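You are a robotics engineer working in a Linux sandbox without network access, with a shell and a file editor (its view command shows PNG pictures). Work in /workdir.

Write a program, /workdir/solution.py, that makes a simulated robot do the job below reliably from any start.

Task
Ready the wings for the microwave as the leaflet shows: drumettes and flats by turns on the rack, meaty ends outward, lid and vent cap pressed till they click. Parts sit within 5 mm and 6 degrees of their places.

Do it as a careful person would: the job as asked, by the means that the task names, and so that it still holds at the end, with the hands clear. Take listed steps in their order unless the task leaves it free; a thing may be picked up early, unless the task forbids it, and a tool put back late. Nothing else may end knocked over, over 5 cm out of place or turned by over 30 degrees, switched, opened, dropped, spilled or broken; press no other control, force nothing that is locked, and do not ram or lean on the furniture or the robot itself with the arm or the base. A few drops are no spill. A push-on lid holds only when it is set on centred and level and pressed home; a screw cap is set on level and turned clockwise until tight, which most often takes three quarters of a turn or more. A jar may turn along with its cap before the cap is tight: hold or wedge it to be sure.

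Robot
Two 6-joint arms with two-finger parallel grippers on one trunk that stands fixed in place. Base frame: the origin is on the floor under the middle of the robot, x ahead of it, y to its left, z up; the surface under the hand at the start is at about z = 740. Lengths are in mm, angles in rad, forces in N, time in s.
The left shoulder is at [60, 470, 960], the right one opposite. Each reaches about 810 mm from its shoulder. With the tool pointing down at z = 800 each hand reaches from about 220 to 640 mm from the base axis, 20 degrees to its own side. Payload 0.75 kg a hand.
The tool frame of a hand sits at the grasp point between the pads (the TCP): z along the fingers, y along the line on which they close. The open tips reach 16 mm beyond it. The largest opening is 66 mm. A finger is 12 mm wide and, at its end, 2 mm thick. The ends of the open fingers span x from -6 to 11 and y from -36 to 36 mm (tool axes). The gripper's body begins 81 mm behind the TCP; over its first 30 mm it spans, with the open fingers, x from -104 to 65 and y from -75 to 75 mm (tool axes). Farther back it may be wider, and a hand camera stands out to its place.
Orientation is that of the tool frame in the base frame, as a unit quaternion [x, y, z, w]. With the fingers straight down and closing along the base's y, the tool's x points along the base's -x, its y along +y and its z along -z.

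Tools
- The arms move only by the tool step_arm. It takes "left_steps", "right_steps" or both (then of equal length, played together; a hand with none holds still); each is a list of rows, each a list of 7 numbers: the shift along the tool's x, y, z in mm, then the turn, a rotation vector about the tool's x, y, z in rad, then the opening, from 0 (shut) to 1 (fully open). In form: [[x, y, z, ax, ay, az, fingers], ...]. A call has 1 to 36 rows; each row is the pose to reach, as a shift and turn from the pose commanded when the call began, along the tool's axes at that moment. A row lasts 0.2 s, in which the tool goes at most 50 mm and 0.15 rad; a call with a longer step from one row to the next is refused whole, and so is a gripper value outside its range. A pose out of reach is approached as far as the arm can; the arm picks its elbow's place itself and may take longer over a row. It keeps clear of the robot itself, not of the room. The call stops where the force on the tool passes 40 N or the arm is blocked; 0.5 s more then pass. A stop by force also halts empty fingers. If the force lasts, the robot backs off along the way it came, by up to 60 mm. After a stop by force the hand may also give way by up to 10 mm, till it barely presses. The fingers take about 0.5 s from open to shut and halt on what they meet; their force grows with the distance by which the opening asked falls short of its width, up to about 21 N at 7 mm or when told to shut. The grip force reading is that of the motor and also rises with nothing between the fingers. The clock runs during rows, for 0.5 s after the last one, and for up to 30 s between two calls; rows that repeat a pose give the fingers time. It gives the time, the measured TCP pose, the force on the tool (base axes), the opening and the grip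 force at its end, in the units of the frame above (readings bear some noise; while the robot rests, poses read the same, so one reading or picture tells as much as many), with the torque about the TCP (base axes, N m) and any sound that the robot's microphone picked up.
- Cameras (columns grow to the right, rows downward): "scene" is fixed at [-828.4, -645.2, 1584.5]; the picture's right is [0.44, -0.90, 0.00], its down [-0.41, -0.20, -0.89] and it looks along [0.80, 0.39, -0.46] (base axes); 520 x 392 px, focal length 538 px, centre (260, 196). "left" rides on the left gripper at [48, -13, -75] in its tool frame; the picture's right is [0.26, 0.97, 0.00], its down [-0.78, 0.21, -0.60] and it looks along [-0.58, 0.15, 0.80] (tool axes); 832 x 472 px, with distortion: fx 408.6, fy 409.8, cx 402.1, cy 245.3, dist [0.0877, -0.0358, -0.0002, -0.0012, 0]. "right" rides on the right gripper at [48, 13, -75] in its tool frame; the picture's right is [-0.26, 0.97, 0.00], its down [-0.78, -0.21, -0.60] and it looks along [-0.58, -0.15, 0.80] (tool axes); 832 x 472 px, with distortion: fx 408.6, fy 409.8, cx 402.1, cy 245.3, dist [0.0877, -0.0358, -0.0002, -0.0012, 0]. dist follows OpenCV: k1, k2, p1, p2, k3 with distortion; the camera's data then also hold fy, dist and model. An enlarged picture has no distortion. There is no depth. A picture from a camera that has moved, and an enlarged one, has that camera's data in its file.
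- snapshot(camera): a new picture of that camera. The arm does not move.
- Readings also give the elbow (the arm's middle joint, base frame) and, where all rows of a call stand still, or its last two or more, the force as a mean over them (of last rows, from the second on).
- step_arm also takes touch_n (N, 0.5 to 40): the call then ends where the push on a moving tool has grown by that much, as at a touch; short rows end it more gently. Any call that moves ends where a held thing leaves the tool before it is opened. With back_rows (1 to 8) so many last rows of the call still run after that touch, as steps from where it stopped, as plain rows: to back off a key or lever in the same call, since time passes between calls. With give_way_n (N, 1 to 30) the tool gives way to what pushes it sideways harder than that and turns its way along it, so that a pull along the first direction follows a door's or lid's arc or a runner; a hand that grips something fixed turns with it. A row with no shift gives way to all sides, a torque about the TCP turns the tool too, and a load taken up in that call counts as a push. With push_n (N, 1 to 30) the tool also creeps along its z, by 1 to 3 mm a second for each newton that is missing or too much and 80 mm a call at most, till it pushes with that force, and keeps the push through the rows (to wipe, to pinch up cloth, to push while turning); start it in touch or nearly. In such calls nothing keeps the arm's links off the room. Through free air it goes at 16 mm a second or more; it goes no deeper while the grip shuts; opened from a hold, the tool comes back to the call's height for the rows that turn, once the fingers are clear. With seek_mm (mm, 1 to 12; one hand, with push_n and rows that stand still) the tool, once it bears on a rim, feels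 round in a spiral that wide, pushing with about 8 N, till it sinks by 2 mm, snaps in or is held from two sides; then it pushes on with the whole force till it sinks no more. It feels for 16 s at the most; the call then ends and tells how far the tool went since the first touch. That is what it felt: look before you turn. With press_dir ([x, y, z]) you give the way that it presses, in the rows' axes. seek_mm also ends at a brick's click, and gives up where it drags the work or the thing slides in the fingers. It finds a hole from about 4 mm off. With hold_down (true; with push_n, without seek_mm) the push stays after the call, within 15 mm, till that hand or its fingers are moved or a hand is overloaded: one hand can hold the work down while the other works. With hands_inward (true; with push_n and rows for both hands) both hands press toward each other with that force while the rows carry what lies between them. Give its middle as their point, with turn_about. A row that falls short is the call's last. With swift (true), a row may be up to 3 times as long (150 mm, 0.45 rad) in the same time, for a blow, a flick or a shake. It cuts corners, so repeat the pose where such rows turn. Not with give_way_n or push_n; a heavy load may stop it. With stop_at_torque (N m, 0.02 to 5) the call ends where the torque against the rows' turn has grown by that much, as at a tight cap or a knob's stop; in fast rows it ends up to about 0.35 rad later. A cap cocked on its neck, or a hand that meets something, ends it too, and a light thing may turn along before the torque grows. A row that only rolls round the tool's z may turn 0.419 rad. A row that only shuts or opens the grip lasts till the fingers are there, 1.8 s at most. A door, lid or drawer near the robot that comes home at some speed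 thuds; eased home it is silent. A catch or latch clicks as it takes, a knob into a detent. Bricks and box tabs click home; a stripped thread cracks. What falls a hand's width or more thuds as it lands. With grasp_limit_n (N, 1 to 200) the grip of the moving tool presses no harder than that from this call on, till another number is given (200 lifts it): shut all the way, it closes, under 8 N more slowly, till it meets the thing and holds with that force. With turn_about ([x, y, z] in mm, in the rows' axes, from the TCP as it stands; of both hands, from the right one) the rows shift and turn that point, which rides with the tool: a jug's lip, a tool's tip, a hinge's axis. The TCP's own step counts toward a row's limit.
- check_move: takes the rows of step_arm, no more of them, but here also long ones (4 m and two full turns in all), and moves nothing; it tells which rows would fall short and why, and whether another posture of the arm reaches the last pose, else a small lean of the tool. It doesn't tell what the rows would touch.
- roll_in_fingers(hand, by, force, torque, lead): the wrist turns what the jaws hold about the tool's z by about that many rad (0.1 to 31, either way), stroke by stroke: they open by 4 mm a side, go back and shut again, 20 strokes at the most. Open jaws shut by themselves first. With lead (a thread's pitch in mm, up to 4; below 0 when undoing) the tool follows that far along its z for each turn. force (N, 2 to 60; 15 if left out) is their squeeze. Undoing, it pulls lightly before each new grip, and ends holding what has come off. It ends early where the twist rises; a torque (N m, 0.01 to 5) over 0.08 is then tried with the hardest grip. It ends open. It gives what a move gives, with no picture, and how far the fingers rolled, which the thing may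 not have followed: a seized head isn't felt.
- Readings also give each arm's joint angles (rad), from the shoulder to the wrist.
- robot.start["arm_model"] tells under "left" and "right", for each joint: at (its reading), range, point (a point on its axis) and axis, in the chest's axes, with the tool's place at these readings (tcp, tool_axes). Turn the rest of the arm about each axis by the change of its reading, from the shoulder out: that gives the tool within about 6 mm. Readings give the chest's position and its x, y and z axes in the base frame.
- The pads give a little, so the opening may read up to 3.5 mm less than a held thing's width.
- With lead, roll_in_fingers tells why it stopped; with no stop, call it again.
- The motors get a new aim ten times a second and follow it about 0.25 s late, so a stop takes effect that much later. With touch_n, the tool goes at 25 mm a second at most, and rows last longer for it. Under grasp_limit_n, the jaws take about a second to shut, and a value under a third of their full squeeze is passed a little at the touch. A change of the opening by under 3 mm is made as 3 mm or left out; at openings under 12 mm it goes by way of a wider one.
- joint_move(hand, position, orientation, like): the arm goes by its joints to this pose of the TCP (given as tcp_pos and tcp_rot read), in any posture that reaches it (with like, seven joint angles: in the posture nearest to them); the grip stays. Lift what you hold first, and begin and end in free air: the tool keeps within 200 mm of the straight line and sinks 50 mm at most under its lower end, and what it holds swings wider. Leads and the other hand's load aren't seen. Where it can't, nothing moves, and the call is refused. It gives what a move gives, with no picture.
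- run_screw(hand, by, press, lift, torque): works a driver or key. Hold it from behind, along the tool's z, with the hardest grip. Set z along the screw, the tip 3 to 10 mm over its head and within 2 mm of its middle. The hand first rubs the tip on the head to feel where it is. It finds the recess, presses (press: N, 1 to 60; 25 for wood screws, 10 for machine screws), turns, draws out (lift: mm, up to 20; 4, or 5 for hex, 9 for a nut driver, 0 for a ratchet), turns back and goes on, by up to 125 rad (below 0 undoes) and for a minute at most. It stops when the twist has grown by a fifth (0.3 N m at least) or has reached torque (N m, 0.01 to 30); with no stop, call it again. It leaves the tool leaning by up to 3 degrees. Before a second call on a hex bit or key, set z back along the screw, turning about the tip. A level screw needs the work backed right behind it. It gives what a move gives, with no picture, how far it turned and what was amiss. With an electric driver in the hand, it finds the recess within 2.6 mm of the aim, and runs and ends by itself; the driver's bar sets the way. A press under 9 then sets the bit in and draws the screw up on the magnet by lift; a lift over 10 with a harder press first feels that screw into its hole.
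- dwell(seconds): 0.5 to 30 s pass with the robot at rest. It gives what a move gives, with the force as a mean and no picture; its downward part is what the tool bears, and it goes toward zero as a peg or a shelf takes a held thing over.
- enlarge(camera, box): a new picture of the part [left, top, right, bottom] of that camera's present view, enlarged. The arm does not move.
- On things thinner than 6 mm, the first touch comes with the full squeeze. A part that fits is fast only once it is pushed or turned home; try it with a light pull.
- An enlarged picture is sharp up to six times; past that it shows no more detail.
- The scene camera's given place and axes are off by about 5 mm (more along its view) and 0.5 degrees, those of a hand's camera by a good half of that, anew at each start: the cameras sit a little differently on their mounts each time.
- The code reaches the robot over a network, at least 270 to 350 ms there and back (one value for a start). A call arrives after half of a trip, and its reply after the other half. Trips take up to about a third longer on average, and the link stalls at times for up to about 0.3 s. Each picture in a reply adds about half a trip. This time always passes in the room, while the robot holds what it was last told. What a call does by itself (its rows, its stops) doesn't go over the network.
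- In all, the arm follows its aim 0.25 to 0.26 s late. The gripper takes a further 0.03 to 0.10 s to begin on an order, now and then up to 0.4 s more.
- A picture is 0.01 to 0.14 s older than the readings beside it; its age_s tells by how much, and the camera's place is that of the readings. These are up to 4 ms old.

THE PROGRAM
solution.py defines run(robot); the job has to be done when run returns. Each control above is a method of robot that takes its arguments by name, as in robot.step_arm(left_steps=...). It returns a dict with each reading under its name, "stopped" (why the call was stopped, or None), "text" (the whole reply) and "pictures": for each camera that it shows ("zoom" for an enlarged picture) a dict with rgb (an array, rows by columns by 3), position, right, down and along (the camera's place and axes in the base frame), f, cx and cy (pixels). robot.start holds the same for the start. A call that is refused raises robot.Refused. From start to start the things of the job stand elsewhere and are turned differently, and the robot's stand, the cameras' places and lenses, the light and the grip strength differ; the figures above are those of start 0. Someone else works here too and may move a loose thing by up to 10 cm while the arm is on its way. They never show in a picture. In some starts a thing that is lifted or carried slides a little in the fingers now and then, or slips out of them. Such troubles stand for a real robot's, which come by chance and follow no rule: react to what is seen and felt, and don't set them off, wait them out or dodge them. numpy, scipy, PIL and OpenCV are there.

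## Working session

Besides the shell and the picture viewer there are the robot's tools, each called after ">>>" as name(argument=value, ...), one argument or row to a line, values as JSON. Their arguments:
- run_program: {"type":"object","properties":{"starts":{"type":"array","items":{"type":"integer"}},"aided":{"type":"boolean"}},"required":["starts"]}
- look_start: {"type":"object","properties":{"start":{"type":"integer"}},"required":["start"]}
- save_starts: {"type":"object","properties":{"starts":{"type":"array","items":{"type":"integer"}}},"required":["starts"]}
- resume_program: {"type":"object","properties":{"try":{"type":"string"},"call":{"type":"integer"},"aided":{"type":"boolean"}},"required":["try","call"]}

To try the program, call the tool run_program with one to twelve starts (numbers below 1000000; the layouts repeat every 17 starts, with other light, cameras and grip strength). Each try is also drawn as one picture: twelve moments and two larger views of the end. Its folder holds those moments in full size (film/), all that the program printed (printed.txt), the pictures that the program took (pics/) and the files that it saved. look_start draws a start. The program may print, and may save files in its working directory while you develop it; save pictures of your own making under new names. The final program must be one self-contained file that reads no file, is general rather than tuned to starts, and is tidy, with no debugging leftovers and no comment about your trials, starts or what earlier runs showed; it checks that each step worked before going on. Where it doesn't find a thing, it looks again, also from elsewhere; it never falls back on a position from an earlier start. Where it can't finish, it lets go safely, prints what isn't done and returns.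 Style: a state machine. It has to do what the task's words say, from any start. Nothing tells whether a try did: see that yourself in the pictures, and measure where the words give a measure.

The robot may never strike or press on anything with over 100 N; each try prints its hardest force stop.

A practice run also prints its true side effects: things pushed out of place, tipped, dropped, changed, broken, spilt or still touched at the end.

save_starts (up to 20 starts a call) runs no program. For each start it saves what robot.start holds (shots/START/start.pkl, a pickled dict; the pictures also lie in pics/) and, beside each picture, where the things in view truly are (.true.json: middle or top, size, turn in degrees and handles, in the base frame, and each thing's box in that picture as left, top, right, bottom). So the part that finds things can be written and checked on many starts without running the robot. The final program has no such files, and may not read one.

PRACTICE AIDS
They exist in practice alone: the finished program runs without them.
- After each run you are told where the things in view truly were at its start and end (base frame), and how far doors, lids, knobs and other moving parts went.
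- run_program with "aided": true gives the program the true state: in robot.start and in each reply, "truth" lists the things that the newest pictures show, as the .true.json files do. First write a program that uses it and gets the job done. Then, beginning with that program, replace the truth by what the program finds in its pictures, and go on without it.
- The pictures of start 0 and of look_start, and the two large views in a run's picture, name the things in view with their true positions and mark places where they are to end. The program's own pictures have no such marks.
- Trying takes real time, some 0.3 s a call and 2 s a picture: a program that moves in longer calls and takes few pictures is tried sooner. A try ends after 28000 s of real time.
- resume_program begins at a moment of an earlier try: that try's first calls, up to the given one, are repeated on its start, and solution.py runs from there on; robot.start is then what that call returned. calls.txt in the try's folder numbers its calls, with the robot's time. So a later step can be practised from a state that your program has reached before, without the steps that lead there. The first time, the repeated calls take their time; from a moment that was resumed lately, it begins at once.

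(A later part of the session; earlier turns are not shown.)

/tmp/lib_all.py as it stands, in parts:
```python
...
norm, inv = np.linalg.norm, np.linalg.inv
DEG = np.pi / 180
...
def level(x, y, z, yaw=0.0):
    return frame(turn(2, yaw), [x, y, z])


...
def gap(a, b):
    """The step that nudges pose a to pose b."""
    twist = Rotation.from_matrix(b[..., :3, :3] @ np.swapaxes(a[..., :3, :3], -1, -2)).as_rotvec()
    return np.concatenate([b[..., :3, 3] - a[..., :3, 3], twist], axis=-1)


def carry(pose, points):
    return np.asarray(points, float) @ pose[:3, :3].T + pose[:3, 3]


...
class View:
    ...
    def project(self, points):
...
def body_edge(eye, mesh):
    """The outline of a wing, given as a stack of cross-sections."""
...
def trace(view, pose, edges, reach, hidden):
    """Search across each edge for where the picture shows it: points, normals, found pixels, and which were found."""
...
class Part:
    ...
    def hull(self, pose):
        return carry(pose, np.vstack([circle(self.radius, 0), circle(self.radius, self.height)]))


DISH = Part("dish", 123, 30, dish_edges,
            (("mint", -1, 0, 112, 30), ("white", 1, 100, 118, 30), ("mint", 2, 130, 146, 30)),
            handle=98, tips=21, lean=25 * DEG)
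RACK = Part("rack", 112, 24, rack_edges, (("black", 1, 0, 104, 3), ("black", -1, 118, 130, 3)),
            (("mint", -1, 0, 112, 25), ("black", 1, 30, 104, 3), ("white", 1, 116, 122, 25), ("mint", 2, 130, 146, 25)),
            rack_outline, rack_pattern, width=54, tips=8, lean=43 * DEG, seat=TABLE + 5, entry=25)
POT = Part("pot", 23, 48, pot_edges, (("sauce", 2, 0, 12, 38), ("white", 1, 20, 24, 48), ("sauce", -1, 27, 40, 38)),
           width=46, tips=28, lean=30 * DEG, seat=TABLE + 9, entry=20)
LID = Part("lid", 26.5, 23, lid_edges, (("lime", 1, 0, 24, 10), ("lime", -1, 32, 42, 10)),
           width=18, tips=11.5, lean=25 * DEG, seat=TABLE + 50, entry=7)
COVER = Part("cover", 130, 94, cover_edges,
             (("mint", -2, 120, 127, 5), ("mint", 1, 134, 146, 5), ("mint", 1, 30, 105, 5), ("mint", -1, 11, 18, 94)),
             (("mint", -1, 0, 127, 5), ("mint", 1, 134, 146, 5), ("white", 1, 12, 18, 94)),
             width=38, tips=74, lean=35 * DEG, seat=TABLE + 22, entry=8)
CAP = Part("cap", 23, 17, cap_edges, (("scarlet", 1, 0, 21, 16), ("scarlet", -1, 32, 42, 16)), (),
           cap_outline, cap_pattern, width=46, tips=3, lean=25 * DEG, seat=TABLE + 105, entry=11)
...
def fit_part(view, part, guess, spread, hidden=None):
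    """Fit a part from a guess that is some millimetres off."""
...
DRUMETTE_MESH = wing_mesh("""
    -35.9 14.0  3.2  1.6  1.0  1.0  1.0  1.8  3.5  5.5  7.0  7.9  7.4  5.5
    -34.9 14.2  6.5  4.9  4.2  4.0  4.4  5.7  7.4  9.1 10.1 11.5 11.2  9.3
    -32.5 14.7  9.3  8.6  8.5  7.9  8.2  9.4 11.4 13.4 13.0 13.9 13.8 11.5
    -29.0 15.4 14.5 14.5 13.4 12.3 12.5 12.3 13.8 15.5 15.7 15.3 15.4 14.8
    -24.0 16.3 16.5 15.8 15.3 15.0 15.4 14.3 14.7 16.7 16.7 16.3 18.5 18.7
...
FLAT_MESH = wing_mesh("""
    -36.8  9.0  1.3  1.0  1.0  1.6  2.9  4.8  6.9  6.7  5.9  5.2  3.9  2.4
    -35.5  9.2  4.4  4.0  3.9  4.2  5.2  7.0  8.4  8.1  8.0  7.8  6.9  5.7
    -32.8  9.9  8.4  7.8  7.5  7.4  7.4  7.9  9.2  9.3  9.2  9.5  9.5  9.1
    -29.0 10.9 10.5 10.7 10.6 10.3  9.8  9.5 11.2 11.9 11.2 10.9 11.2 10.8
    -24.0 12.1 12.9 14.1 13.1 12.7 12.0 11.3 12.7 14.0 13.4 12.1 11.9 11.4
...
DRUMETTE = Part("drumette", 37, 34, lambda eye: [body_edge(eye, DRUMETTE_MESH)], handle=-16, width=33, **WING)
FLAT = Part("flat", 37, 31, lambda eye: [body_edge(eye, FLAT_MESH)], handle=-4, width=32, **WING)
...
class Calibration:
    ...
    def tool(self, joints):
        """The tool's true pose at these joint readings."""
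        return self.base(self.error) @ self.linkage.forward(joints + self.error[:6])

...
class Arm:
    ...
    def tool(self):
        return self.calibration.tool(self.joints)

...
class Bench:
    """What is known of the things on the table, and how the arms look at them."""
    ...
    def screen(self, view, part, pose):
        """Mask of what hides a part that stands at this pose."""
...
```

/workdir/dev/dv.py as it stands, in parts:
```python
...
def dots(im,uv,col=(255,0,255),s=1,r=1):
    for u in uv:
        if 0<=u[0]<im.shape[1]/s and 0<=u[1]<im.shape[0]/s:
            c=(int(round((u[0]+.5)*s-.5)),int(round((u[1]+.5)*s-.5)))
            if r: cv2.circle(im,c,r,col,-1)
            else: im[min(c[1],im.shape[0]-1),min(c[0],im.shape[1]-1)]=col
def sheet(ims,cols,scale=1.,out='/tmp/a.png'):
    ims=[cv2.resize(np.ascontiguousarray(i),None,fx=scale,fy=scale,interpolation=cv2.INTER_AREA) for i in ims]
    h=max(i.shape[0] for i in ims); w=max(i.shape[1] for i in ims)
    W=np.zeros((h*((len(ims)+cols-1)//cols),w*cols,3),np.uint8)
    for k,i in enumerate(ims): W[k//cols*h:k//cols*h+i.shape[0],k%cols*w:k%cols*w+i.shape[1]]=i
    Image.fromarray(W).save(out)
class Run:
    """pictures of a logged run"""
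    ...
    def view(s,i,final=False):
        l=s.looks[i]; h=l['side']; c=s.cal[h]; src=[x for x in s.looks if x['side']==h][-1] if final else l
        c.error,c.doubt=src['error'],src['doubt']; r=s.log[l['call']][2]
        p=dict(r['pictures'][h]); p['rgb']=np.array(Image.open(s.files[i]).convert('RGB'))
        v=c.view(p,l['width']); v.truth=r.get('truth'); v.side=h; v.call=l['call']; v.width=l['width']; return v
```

```bash
cd /workdir; ls dev | tr '\n' ' '; cat > dev/o1.py <<'E'
exec(open('/workdir/dev/dv.py').read())
R=Run('018'); ims=[]
off=np.array([4.2,-6.4,0])
for i in [187,205,210,236,248,249]:
    v=R.view(i)
    ts=[t for t in v.truth if 'drum' in t['name']]
    t=min(ts,key=lambda t:norm(np.array(t['centre'])-v.tool[:3,3]))
    print(i,{k:t[k] for k in t if k!='box'})
    pose=level(*(np.array([*t['centre'][:2],t['foot_top_z'][0]])+off),np.radians(t['yaw']))
    im=v.rgb.copy(); im=(255*(im/255.)**0.7).astype(np.uint8)
    e=body_edge(carry(inv(pose),v.eye),DRUMETTE_MESH)
    dots(im,v.project(carry(pose,e.points)),(0,255,255),r=2)
    f=fit_part(v,DRUMETTE,pose,[6,6,6,.15,.15,.15],v.hidden)
    e=body_edge(carry(inv(f.pose),v.eye),DRUMETTE_MESH)
    dots(im,v.project(carry(f.pose,e.points)),(255,0,255),r=1)
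    print(gap(pose,f.pose)/[1,1,1,DEG,DEG,DEG],f.share)
    ims.append(im[100:,150:700])
sheet(ims,3,1)
E
python3 dev/o1.py
```

```text
base.py bundle.py c1.py dv.py err16.pkl err16b.pkl err33.pkl err33b.pkl err50.pkl err50b.pkl f1.py g1.py g2.py g3.py g4.py g5.py g6.py k1.py kin0.py mesh.pkl meshpar.pkl mk.sh mont.py o1.py o2.py o3.py o4.py o5.py o6.py o7.py o8.py plot.py s1.py s2.py show.py t1.py t2.py t3.py t4.py t5.py t6.py t7.py u1.py u2.py u3.py vis0.py w1.py w2.py w3.py w4.py wrap.py z1.py zooms.pkl 187 {'name': 'barbecue drumette', 'centre': [367.0, 394.0, 762.0], 'size': [75.0, 36.0, 35.0], 'yaw': 5.0, 'tilt': 0, 'foot_top_z': [744.0, 779.0]}
[ 0.09  6.25 -2.61  0.7  -2.79  0.89] 0.5535714285714286
205 {'name': 'barbecue drumette', 'centre': [427.0, -74.0, 767.0], 'size': [75.0, 36.0, 35.0], 'yaw': 106.0, 'tilt': 0, 'foot_top_z': [749.0, 784.0]}
[-0.22 -1.65  1.76  0.91 -0.77 -0.29] 0.6274509803921569
210 {'name': 'barbecue drumette', 'centre': [424.0, -78.0, 767.0], 'size': [75.0, 36.0, 35.0], 'yaw': 105.0, 'tilt': 0, 'foot_top_z': [749.0, 784.0]}
[-1.11 -1.39  2.45  0.88  0.78 -0.69] 0.6301369863013698
236 {'name': 'barbecue drumette', 'centre': [470.0, -8.0, 796.0], 'size': [75.0, 36.0, 35.0], 'yaw': -171.0, 'tilt': 1, 'foot_top_z': [778.0, 814.0]}
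[-2.08  4.55 -0.54 -2.9   2.62 -2.45] 0.5254237288135594
248 {'name': 'barbecue drumette', 'centre': [368.0, 333.0, 762.0], 'size': [75.0, 36.0, 35.0], 'yaw': -175.0, 'tilt': 0, 'foot_top_z': [744.0, 779.0]}
[  9.19   3.96 -11.94  -2.47   5.11   1.8 ] 0.37037037037037035
249 {'name': 'barbecue drumette', 'centre': [332.0, -29.0, 798.0], 'size': [75.0, 36.0, 35.0], 'yaw': 8.0, 'tilt': 2, 'foot_top_z': [779.0, 817.0]}
[-5.96 -0.22 -4.24  5.18  4.33 -2.77] 0.32075471698113206
```

View /tmp/a.png

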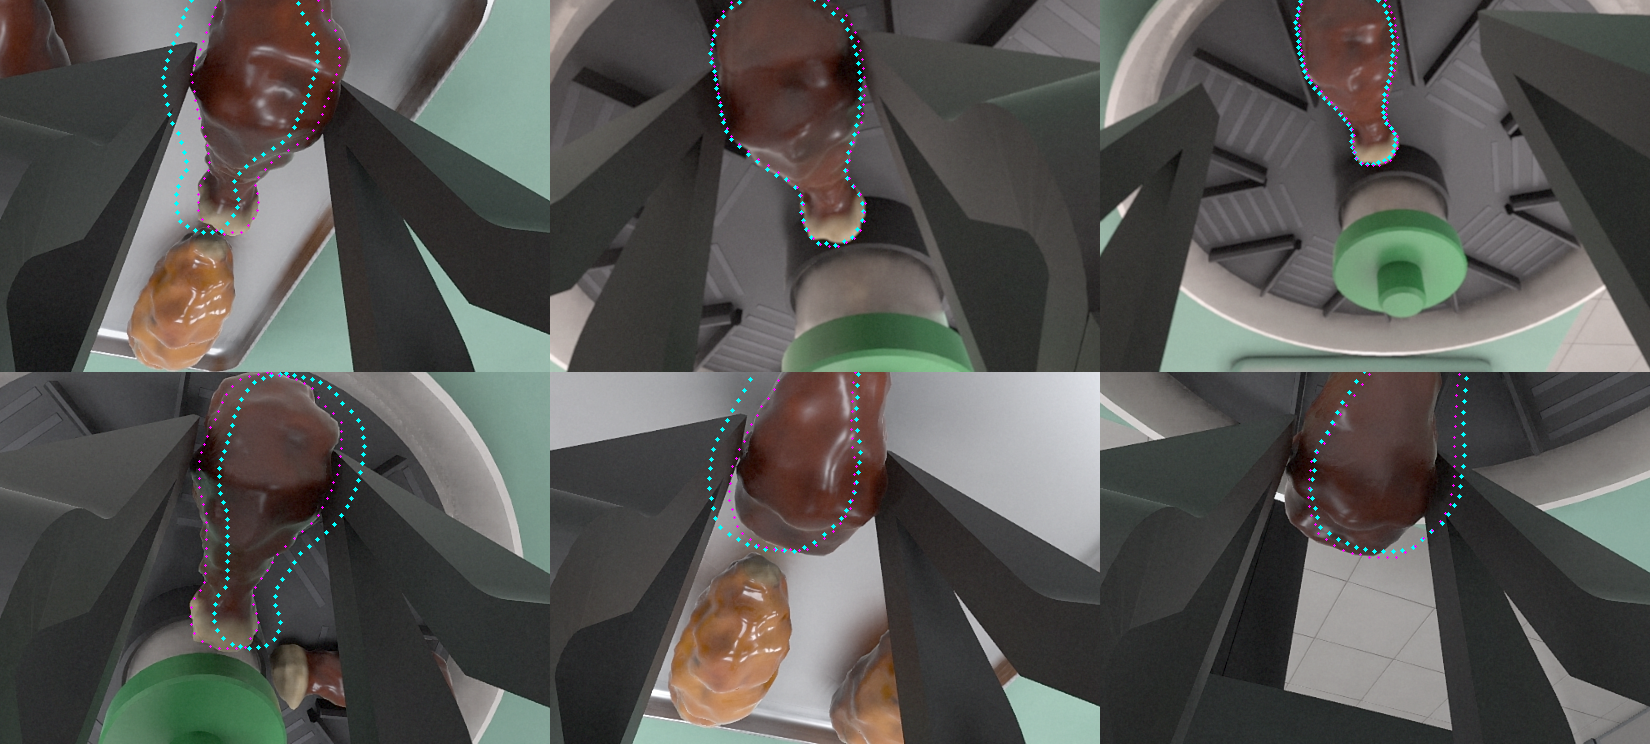

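```bash
cd /workdir; cat > dev/o2.py <<'E'
exec(open('/workdir/dev/dv.py').read())
import re
R=Run('018')
def rv(i):
    h=R.looks[i]['side']
    R.cal['left'].shift=np.array([0,0] if i<37 else [3.4,-6.3] if i<183 else [2.0,-6.0])
    return R.view(i)
held=[(int(m[1]),m[2]) for m in (re.match(r'\d+ L(\d+)\s+held (\w+)',l) for l in open(R.dir+'/trace.txt')) if m]
P={p.name:p for p in (RACK,POT,LID,DRUMETTE,FLAT)}
NAMES={'rack':'crisping rack','pot':'sauce pot','lid':'sauce pot lid','drumette':'barbecue drumette','flat':'honey wing flat'}
off=np.array([4.2,-6.4,0]); prev=-9
sc=float(sys.argv[1])
for M in (DRUMETTE_MESH,FLAT_MESH): M[...]=(M-[0,0,16])*sc+[0,0,16]
for i,n in held:
    if n in('rack','pot'): continue
    v=rv(i); ts=[t for t in v.truth if t['name']==NAMES[n]]
    if not ts: continue
    t=min(ts,key=lambda t:norm(np.array(t['centre'])-v.tool[:3,3]))
    if i>prev+1: print()
    prev=i
    pose=level(*(np.array([*t['centre'][:2],t['foot_top_z'][0]])+off),np.radians(t['yaw']))
    f=fit_part(v,P[n],pose,[6,6,6,.15,.15,.15],v.hidden)
    g=fit_part(v,P[n],f.pose,[6,6,6,.15,.15,.15],v.hidden)
    T=inv(v.tool)
    print(i,v.side[0],n,'true',(T@pose)[:3,3].round(1),'tilt',t['tilt'],'free',(T@g.pose)[:3,3].round(1),(gap(T@pose,T@g.pose)/[1,1,1,DEG,DEG,DEG]).round(1),'%.2f'%g.share, 'size',t['size'] if i in(187,) or n=='flat' else '')
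E
python3 dev/o2.py 1.0
```

```text
169 r lid true [-1.4 -2.8 29. ] tilt 0 free [ 2.4  0.3 24.9] [ 3.8  3.1 -4.  -4.6 10.8 -0.2] 0.67 size 
170 r lid true [ 1.8 -0.3 28.9] tilt 1 free [ 2.8  0.7 26.6] [ 1.1  1.  -2.3 -4.   4.5 -0.2] 0.83 size 
171 r lid true [ 1.4 -0.3 28.8] tilt 0 free [ 2.7  0.6 26.7] [ 1.3  0.9 -2.1 -3.3  3.1 -0.2] 0.85 size 
172 r lid true [ 2.3  0.1 32.4] tilt 5 free [ 3.9  0.4 27.2] [ 1.6  0.3 -5.2 -1.2  6.7 -0.4] 0.89 size 
173 r lid true [ 3.   0.5 29. ] tilt 2 free [ 3.9  0.4 27.1] [ 1.  -0.  -1.9 -0.1  1.   0.1] 0.83 size 
174 r lid true [ 3.4  0.2 29.4] tilt 1 free [ 4.3  0.5 27.1] [ 0.9  0.3 -2.3 -1.   0.9 -0.2] 0.92 size 

187 l drumette true [-9.7 -0.1 28.1] tilt 0 free [-8.8 -0.7 26.8] [ 1.  -0.6 -1.3  2.6  1.1 -0.3] 0.73 size [75.0, 36.0, 35.0]
188 l drumette true [-10.7  -0.3  28.3] tilt 1 free [-7.5 -0.8 25.1] [ 3.1 -0.5 -3.3  1.4  2.7 -0.1] 0.71 size 
189 l drumette true [-9.8  0.1 28.6] tilt 1 free [-7.6 -0.8 25.2] [ 2.2 -0.9 -3.4  0.9  2.6 -0.2] 0.74 size 
190 l drumette true [-9.4  0.2 26.7] tilt 0 free [-8.4 -0.9 25.5] [ 1.  -1.2 -1.3  2.9  0.4 -0.2] 0.81 size 

193 r drumette true [-14.1   0.5  27. ] tilt 3 free [-10.3   2.9  21.9] [ 3.8  2.4 -5.1 -3.4  3.   2. ] 0.67 size 
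194 r drumette true [-12.4   2.9  26.2] tilt 2 free [-9.7  3.9 22.4] [ 2.7  1.  -3.9 -2.3  2.4  2.1] 0.67 size 
195 r drumette true [-12.6   2.8  25.9] tilt 2 free [-10.    3.8  22.6] [ 2.6  1.  -3.4 -2.1  1.5  1.8] 0.69 size 

198 r drumette true [-15.7  -1.1  29.2] tilt 0 free [-14.3  -0.1  26.9] [ 1.4  1.1 -2.2  1.1 -0.6  1.1] 0.56 size 
199 r drumette true [-16.1  -1.5  29.4] tilt 1 free [-13.6   1.   26.3] [ 2.5  2.6 -3.1 -4.2  1.1  1.2] 0.68 size 
200 r drumette true [-16.1  -0.8  29.4] tilt 1 free [-13.6   1.2  26.6] [ 2.5  2.  -2.8 -4.4  1.5  1.7] 0.64 size 
201 r drumette true [-15.4   0.   30.3] tilt 3 free [-12.9   0.6  25.8] [ 2.5  0.6 -4.6  1.3  0.3  1.6] 0.59 size 
202 r drumette true [-14.7   0.8  30.6] tilt 4 free [-13.3   0.7  26.8] [ 1.4 -0.1 -3.8  2.4  1.   1.2] 0.78 size 

205 r drumette true [-13.6  -0.2  28. ] tilt 0 free [-11.6   0.   25.6] [ 2.   0.3 -2.3  2.7  0.2  0.8] 0.78 size 
206 r drumette true [-13.3   0.6  28.3] tilt 0 free [-10.8   0.5  25.1] [ 2.5 -0.1 -3.2  1.9  1.6  1. ] 0.68 size 
207 r drumette true [-13.   -0.1  28.6] tilt 1 free [-11.    0.4  25.4] [ 2.1  0.5 -3.2  2.9  0.9  0.9] 0.68 size 
208 r drumette true [-12.9   0.5  26.6] tilt 0 free [-11.4   1.3  25. ] [ 1.5  0.9 -1.5 -2.7 -0.   1.1] 0.65 size 

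211 r drumette true [-15.5   0.6  25. ] tilt 1 free [-13.7   1.8  22.4] [ 1.8  1.2 -2.6 -1.8  1.3  1.6] 0.77 size 
212 r drumette true [-16.4   0.4  26.3] tilt 2 free [-13.5   1.3  23. ] [ 2.8  0.9 -3.3  1.6  2.   1.1] 0.72 size 
213 r drumette true [-14.9   0.4  25.4] tilt 2 free [-13.3   1.3  22.6] [ 1.7  0.9 -2.8  2.1  1.6  0.9] 0.68 size 
214 r drumette true [-14.3   0.6  25.9] tilt 2 free [-13.    1.4  22.1] [ 1.3  0.8 -3.9  3.1  1.1  1.1] 0.76 size 

217 r drumette true [-14.4  -1.4  25.6] tilt 0 free [-13.4  -0.5  24. ] [ 1.   0.9 -1.6  2.3 -0.9  1. ] 0.61 size 
218 r drumette true [-14.   -0.6  26.1] tilt 1 free [-13.5   0.5  24.3] [ 0.5  1.1 -1.7 -0.8 -1.8  1.3] 0.70 size 
219 r drumette true [-14.1  -1.4  25.9] tilt 1 free [-13.    0.4  23.5] [ 1.1  1.8 -2.4 -1.3 -0.4  1.4] 0.64 size 

222 r drumette true [-13.7  -1.6  26. ] tilt 0 free [-12.8  -0.1  24.2] [ 0.8  1.6 -1.8 -0.6 -0.3 -0.1] 0.59 size 
223 r drumette true [-14.1  -1.4  29.2] tilt 3 free [-12.4   0.4  25.5] [ 1.7  1.8 -3.7 -0.3  2.2  1.8] 0.69 size 
224 r drumette true [-13.4   0.1  28. ] tilt 3 free [-11.7   0.8  24.3] [ 1.7  0.7 -3.7 -1.  -0.3  0.8] 0.63 size 
225 r drumette true [-12.5  -0.2  28.5] tilt 4 free [-12.    0.8  24.9] [ 0.5  1.  -3.5 -0.9 -0.6  1.1] 0.65 size 

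228 r drumette true [-14.   -0.6  27.6] tilt 0 free [-12.2   0.4  25.6] [ 1.7  1.  -2.   0.6 -0.1  0.9] 0.62 size 
229 r drumette true [-13.9  -0.7  28.8] tilt 1 free [-11.9   1.4  25.2] [ 2.1  2.  -3.7 -1.6  1.2  0.6] 0.61 size 
230 r drumette true [-13.8  -0.7  27.9] tilt 2 free [-11.7   1.3  25. ] [ 2.1  2.1 -3.  -1.6  0.9  0.8] 0.68 size 
231 r drumette true [-12.7  -0.6  26.7] tilt 0 free [-11.9   1.2  24.9] [ 0.8  1.8 -1.8 -1.  -0.   1.2] 0.76 size 

235 l drumette true [-18.3  -0.1  23.4] tilt 0 free [-18.1  -1.5  22.3] [ 0.2 -1.4 -1.1  3.9  1.3  0.9] 0.80 size 
236 l drumette true [-19.1  -0.4  23.7] tilt 1 free [-17.6  -1.1  22. ] [ 1.4 -0.8 -1.7  1.3  2.3 -0.1] 0.78 size 
237 l drumette true [-19.7  -0.7  23.7] tilt 2 free [-17.2  -1.5  21.2] [ 2.5 -0.8 -2.6  2.2  4.2  0.4] 0.85 size 
238 l drumette true [-19.5   0.4  22.6] tilt 1 free [-17.4  -1.   21.2] [ 2.  -1.4 -1.3  1.1  3.6  0.5] 0.83 size 

242 l drumette true [17.1 -1.  24.8] tilt 0 free [16.7  0.4 25.3] [-0.4  1.4  0.5 -4.2  0.7 -1.5] 0.68 size 
243 l drumette true [17.7 -0.3 26.5] tilt 3 free [17.3  0.2 24.4] [-0.4  0.5 -2.1 -4.  -4.5 -0.7] 0.73 size 
244 l drumette true [16.8 -0.3 26.2] tilt 2 free [18.2  0.7 23.5] [ 1.4  1.  -2.7 -6.5 -2.  -1.7] 0.70 size 

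248 l drumette true [16.6 -0.2 24.4] tilt 0 free [16.3  0.2 24.6] [-0.3  0.5  0.1 -2.6  1.7 -1.2] 0.71 size 
249 l drumette true [16.5 -0.5 24.7] tilt 2 free [17.7 -0.1 22.6] [ 1.2  0.4 -2.1 -1.3  0.9 -0. ] 0.80 size 
250 l drumette true [16.5 -0.6 25.4] tilt 2 free [16.4 -0.6 23.5] [-0.1 -0.  -2.   1.  -4.1  1.1] 0.72 size 
251 l drumette true [16.  -1.1 21.2] tilt 0 free [18.3  0.4 19.9] [ 2.4  1.5 -1.3 -4.9  3.2 -1.7] 0.77 size 

255 l drumette true [-16.2   0.6  28.1] tilt 0 free [-14.6  -0.5  26.3] [ 1.6 -1.1 -1.8  4.1 -1.6  0.7] 0.53 size 
256 l drumette true [-14.8  -0.   28.3] tilt 1 free [-13.1  -0.9  26.1] [ 1.7 -0.9 -2.2  6.1  1.3  0.1] 0.81 size 
257 l drumette true [-15.4  -0.3  28.3] tilt 1 free [-13.2  -0.8  26.4] [ 2.2 -0.5 -2.   5.2  0.4  0.1] 0.74 size 
258 l drumette true [-15.3   0.6  27.8] tilt 1 free [-13.8  -0.7  26.6] [ 1.5 -1.3 -1.2  5.2  0.2 -0.1] 0.74 size 

263 l drumette true [-13.6  -0.   28.8] tilt 0 free [-12.   -1.5  27.2] [ 1.6 -1.4 -1.6  7.3  0.8  0.1] 0.75 size 
264 l drumette true [-13.2  -1.6  30.7] tilt 4 free [-11.4  -0.3  27.1] [ 1.8  1.3 -3.6 -2.7  0.9  0.3] 0.73 size 
265 l drumette true [-13.6  -2.   30.2] tilt 4 free [-11.5  -0.7  27. ] [ 2.1  1.3 -3.1 -1.7  0.6  0.3] 0.74 size 
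266 l drumette true [-13.   -1.1  29.4] tilt 2 free [-11.5  -1.4  26.6] [ 1.6 -0.3 -2.8  1.2  1.1  0.3] 0.77 size 

269 l drumette true [-19.6  -0.2  25. ] tilt 0 free [-17.6  -1.5  23.4] [ 2.  -1.3 -1.5  5.3  1.   0.2] 0.73 size 
270 l drumette true [-19.4  -0.3  25.2] tilt 1 free [-17.2  -1.3  23. ] [ 2.2 -1.  -2.1  2.8  1.6  0. ] 0.81 size 
271 l drumette true [-19.2  -0.8  25.4] tilt 2 free [-17.2  -1.9  23. ] [ 1.9 -1.1 -2.4  4.7  0.8  0.3] 0.81 size 
272 l drumette true [-19.6  -0.4  24.6] tilt 0 free [-18.   -2.   23.4] [ 1.6 -1.6 -1.2  7.   0.7  0.8] 0.69 size 

275 l drumette true [-14.3  -0.7  28.8] tilt 0 free [-12.8  -1.6  27.5] [ 1.5 -0.9 -1.4  6.8  0.8  0.1] 0.70 size 
276 l drumette true [-13.7  -0.8  29.7] tilt 1 free [-12.8  -1.5  27.8] [ 0.9 -0.7 -1.9  5.7 -0.   0.1] 0.70 size 
277 l drumette true [-13.9  -0.1  29.6] tilt 0 free [-12.2  -1.1  27.1] [ 1.8 -1.  -2.5  4.2  1.2 -0.1] 0.76 size 
278 l drumette true [-13.7  -0.4  28.8] tilt 0 free [-13.   -1.3  28.1] [ 0.7 -0.9 -0.7  5.4  0.1  0.5] 0.70 size 

281 l drumette true [-15.9  -0.7  26.6] tilt 1 free [-14.4  -1.5  24.9] [ 1.5 -0.8 -1.8  5.5  0.5 -0. ] 0.65 size 
282 l drumette true [-15.9  -0.3  26.2] tilt 1 free [-13.6  -1.8  24.2] [ 2.3 -1.6 -2.   6.3  1.4  0.1] 0.65 size 
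283 l drumette true [-15.3  -0.   26.8] tilt 0 free [-13.8  -1.6  24.6] [ 1.6 -1.6 -2.2  5.7  1.1  0.3] 0.79 size 
284 l drumette true [-15.4   0.7  26.4] tilt 0 free [-14.2  -2.2  24.7] [ 1.2 -2.9 -1.6  9.6  0.9 -0.2] 0.77 size 

287 l drumette true [-13.8  -0.1  28.7] tilt 0 free [-13.   -1.6  27.6] [ 0.9 -1.5 -1.1  7.6  1.   0.3] 0.75 size 
288 l drumette true [-14.1   0.3  28.7] tilt 1 free [-12.3  -1.   27. ] [ 1.8 -1.4 -1.8  3.7  1.2 -0.3] 0.70 size 
289 l drumette true [-13.6   0.   29. ] tilt 1 free [-12.2  -0.8  27.1] [ 1.4 -0.8 -1.9  1.9  1.7  0.5] 0.73 size 
290 l drumette true [-13.4   0.3  29. ] tilt 1 free [-12.5  -0.8  27.9] [ 0.9 -1.1 -1.1  2.7  0.2  0.7] 0.74 size 

295 l flat true [-5.9  0.2 27.6] tilt 0 free [-6.3 -0.7 28.4] [-0.4 -0.9  0.8  1.7 -3.7  1.2] 0.82 size [75.0, 34.0, 32.0]
296 l flat true [-5.5  0.2 27.7] tilt 0 free [-5.4 -1.9 26.9] [ 0.1 -2.1 -0.8  6.1 -0.2  0.5] 0.84 size [75.0, 34.0, 32.0]
297 l flat true [-5.7  0.  27.2] tilt 1 free [-5.2 -2.2 26.5] [ 0.5 -2.2 -0.7  7.   0.1  0.6] 0.84 size [75.0, 34.0, 32.0]
298 l flat true [-6.2  0.2 27. ] tilt 0 free [-5.2 -1.7 26.6] [ 1.  -2.  -0.5  5.2  0.2  0.3] 0.89 size [75.0, 34.0, 32.0]

305 r flat true [ 6.8  0.8 26.3] tilt 0 free [ 7.2  0.2 25.1] [ 0.4 -0.5 -1.2 -1.8 -0.8  1. ] 0.74 size [75.0, 34.0, 32.0]
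306 r flat true [ 4.4  0.7 26. ] tilt 2 free [ 7.8  0.6 24.7] [ 3.4 -0.1 -1.3  0.9  3.2  0.5] 0.68 size [75.0, 34.0, 32.0]

311 r flat true [ 7.6  1.1 28.7] tilt 0 free [ 8.1  1.  27.4] [ 0.5 -0.1 -1.3 -5.   0.1  2.5] 0.81 size [75.0, 34.0, 32.0]
312 r flat true [ 5.   0.4 28.4] tilt 0 free [ 8.7  1.  27.2] [ 3.7  0.6 -1.2 -1.6  1.5  0.9] 0.65 size [75.0, 34.0, 32.0]
313 r flat true [ 4.9  1.1 28.9] tilt 0 free [ 7.8  0.1 27.9] [ 2.9 -1.  -1.   2.1  0.1  1. ] 0.84 size [75.0, 34.0, 32.0]

322 r flat true [ 6.   1.8 29.2] tilt 0 free [ 6.6  0.7 27.3] [ 0.6 -1.2 -1.9 -2.6  4.2  2.3] 0.79 size [75.0, 34.0, 32.0]
323 r flat true [ 3.3  0.6 30. ] tilt 1 free [ 6.7  0.7 27.9] [ 3.4  0.1 -2.1 -0.3  3.2  0.7] 0.81 size [75.0, 34.0, 32.0]

328 r flat true [ 6.7  1.9 28.6] tilt 0 free [ 8.2  0.8 26. ] [ 1.4 -1.1 -2.6 -3.5  4.7  3.2] 0.79 size [75.0, 34.0, 32.0]
329 r flat true [ 4.3  0.1 28.5] tilt 1 free [ 8.2  1.  27. ] [ 3.9  0.9 -1.6 -0.8  3.4  1. ] 0.78 size [75.0, 34.0, 32.0]
330 r flat true [ 4.   0.6 29.1] tilt 1 free [ 8.1  0.8 27. ] [ 4.1  0.2 -2.1 -1.   1.1  1.4] 0.76 size [75.0, 34.0, 32.0]

336 r flat true [ 8.4  0.6 28.7] tilt 0 free [ 9.2  0.8 26.7] [ 0.9  0.2 -2.1 -3.6  2.6  1.5] 0.71 size [75.0, 34.0, 32.0]
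337 r flat true [ 5.7  0.2 29.6] tilt 2 free [ 9.9  1.3 26.5] [ 4.2  1.  -3.1 -2.   4.6  1.8] 0.74 size [75.0, 34.0, 32.0]
338 r flat true [ 5.6  1.3 29.8] tilt 2 free [ 9.6  1.  26.9] [ 4.  -0.2 -2.9 -2.1  0.7  1.1] 0.72 size [75.0, 34.0, 32.0]
```

```bash
cd /workdir; cat >> dev/dv.py <<'E'
def overlay(v,part,pose,hidden,reach=3,gamma=0.6):
    im=(255*(v.rgb/255.)**gamma).astype(np.uint8)
    im[hidden>0]=im[hidden>0]//2+np.array([0,0,50],np.uint8)
    local,normal,found,good=trace(v,pose,part.edges(carry(inv(pose),v.eye)),reach,hidden)
    px=v.project(carry(pose,local)); miss=((found-px)*normal).sum(1)
    ok=good&(abs(miss)<1.2*max(1,part.roughness*v.focal[0]/norm(pose[:3,3]-v.eye)/1.2))
    dots(im,px[ok],(0,255,0),r=1); dots(im,px[good&~ok],(255,255,0),r=1); dots(im,px[~good],(255,0,0),r=1)
    return im
E
cat > dev/o3.py <<'E'
exec(open('/workdir/dev/dv.py').read())
R=Run('018')
def rv(i):
    R.cal['left'].shift=np.array([0,0] if i<37 else [3.4,-6.3] if i<183 else [2.0,-6.0])
    return R.view(i)
off=np.array([4.2,-6.4,0]); ims=[]
B=Bench.__new__(Bench); B.platter=[DISH,RACK,POT,LID]
for i in [195,219,224,244]:
    v=rv(i); t=[t for t in v.truth if t['name']=='crisping rack'][0]
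    pose=level(*(np.array([*t['centre'][:2],745])+off),np.radians(t['yaw'])); B.places={RACK:pose}
    h=B.screen(v,RACK,pose)
    f=fit_part(v,RACK,pose,[6,6,1.5,.008,.008,.05],h); print(i,f.share,f.count,gap(pose,f.pose)[:3])
    ims.append(overlay(v,RACK,f.pose,h))
sheet(ims,2,1)
E
python3 dev/o3.py
```

```text
195 0.5114503816793893 67 [-0.4  -0.27  0.8 ]
219 0.375 27 [-1.47  0.47  0.28]
224 0.33980582524271846 35 [-1.44  0.48  0.89]
244 0.5590551181102362 71 [0.55 0.8  0.  ]
```

View /tmp/a.png

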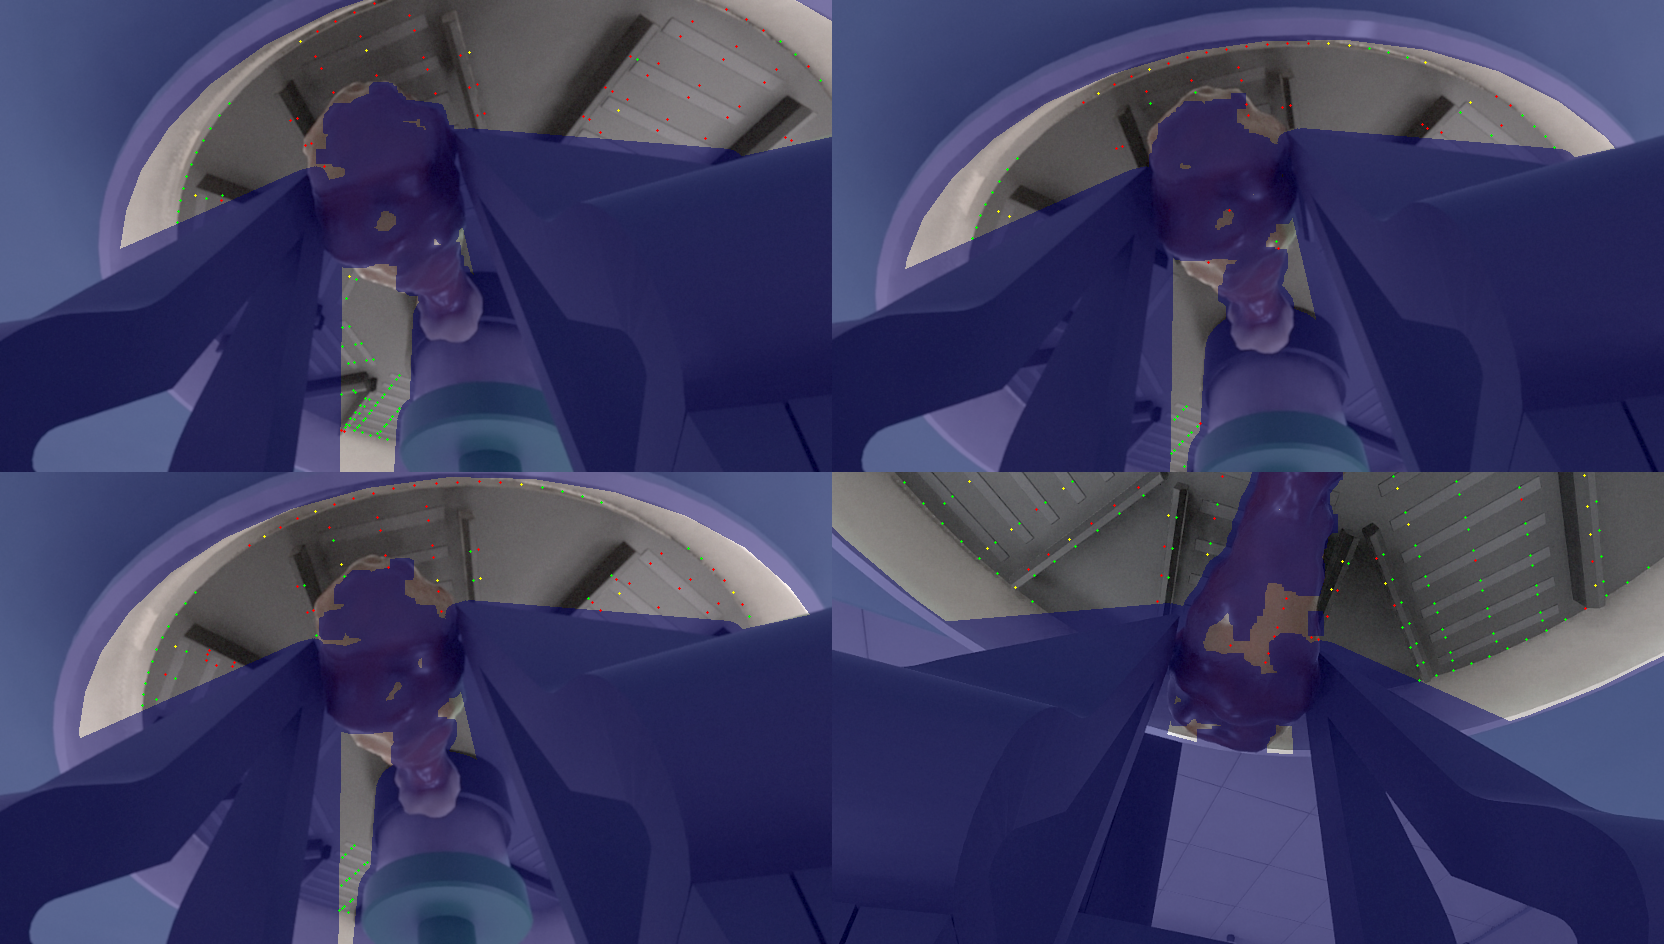

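```bash
cd /workdir; cat > dev/o4.py <<'E'
exec(open('/workdir/dev/dv.py').read())
R=Run('018')
def rv(i):
    R.cal['left'].shift=np.array([0,0] if i<37 else [3.4,-6.3] if i<183 else [2.0,-6.0])
    return R.view(i)
NAMES={'rack':'crisping rack','pot':'sauce pot','lid':'sauce pot lid','cap':'vent cap','cover':'splash cover'}
off=np.array([4.2,-6.4,0]); ims=[]
for i,p in [(56,POT),(151,POT),(51,POT),(153,POT),(175,LID),(171,LID),(20,CAP),(18,COVER)]:
    v=rv(i); t=[t for t in v.truth if t['name']==NAMES[p.name]][0]
    pose=level(*(np.array([*t['centre'][:2],t['foot_top_z'][0]])+off),np.radians(t['yaw']))
    f=fit_part(v,p,pose,[6,6,1.5,.008,.008,.05],v.hidden); print(i,f.share,f.count,gap(pose,f.pose)[:3])
    im=overlay(v,p,f.pose,v.hidden,gamma=0.8)
    px=v.project(p.hull(f.pose)); lo=np.maximum(0,px.min(0)-15).astype(int); hi=(px.max(0)+15).astype(int)
    c=im[lo[1]:hi[1],lo[0]:hi[0]]; s=400/max(c.shape[:2]); ims.append(cv2.resize(c,None,fx=s,fy=s,interpolation=cv2.INTER_NEAREST))
sheet(ims,4,1)
E
python3 dev/o4.py
```

```text
56 0.5116279069767442 44 [ 0.15 -0.58  1.92]
151 0.5232558139534884 45 [ 0.78 -0.76  0.39]
51 0.6744186046511628 58 [ 0.26  0.07 -0.82]
153 0.543859649122807 31 [ 0.81  0.7  -0.17]
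175 0.6086956521739131 42 [-0.61 -0.69  2.01]
171 0.7391304347826086 34 [-1.24 -0.07  0.79]
20 0.5865384615384616 61 [-4.59  0.84 -1.32]
18 0.6770186335403726 109 [-2.64 -0.46 -1.06]
```

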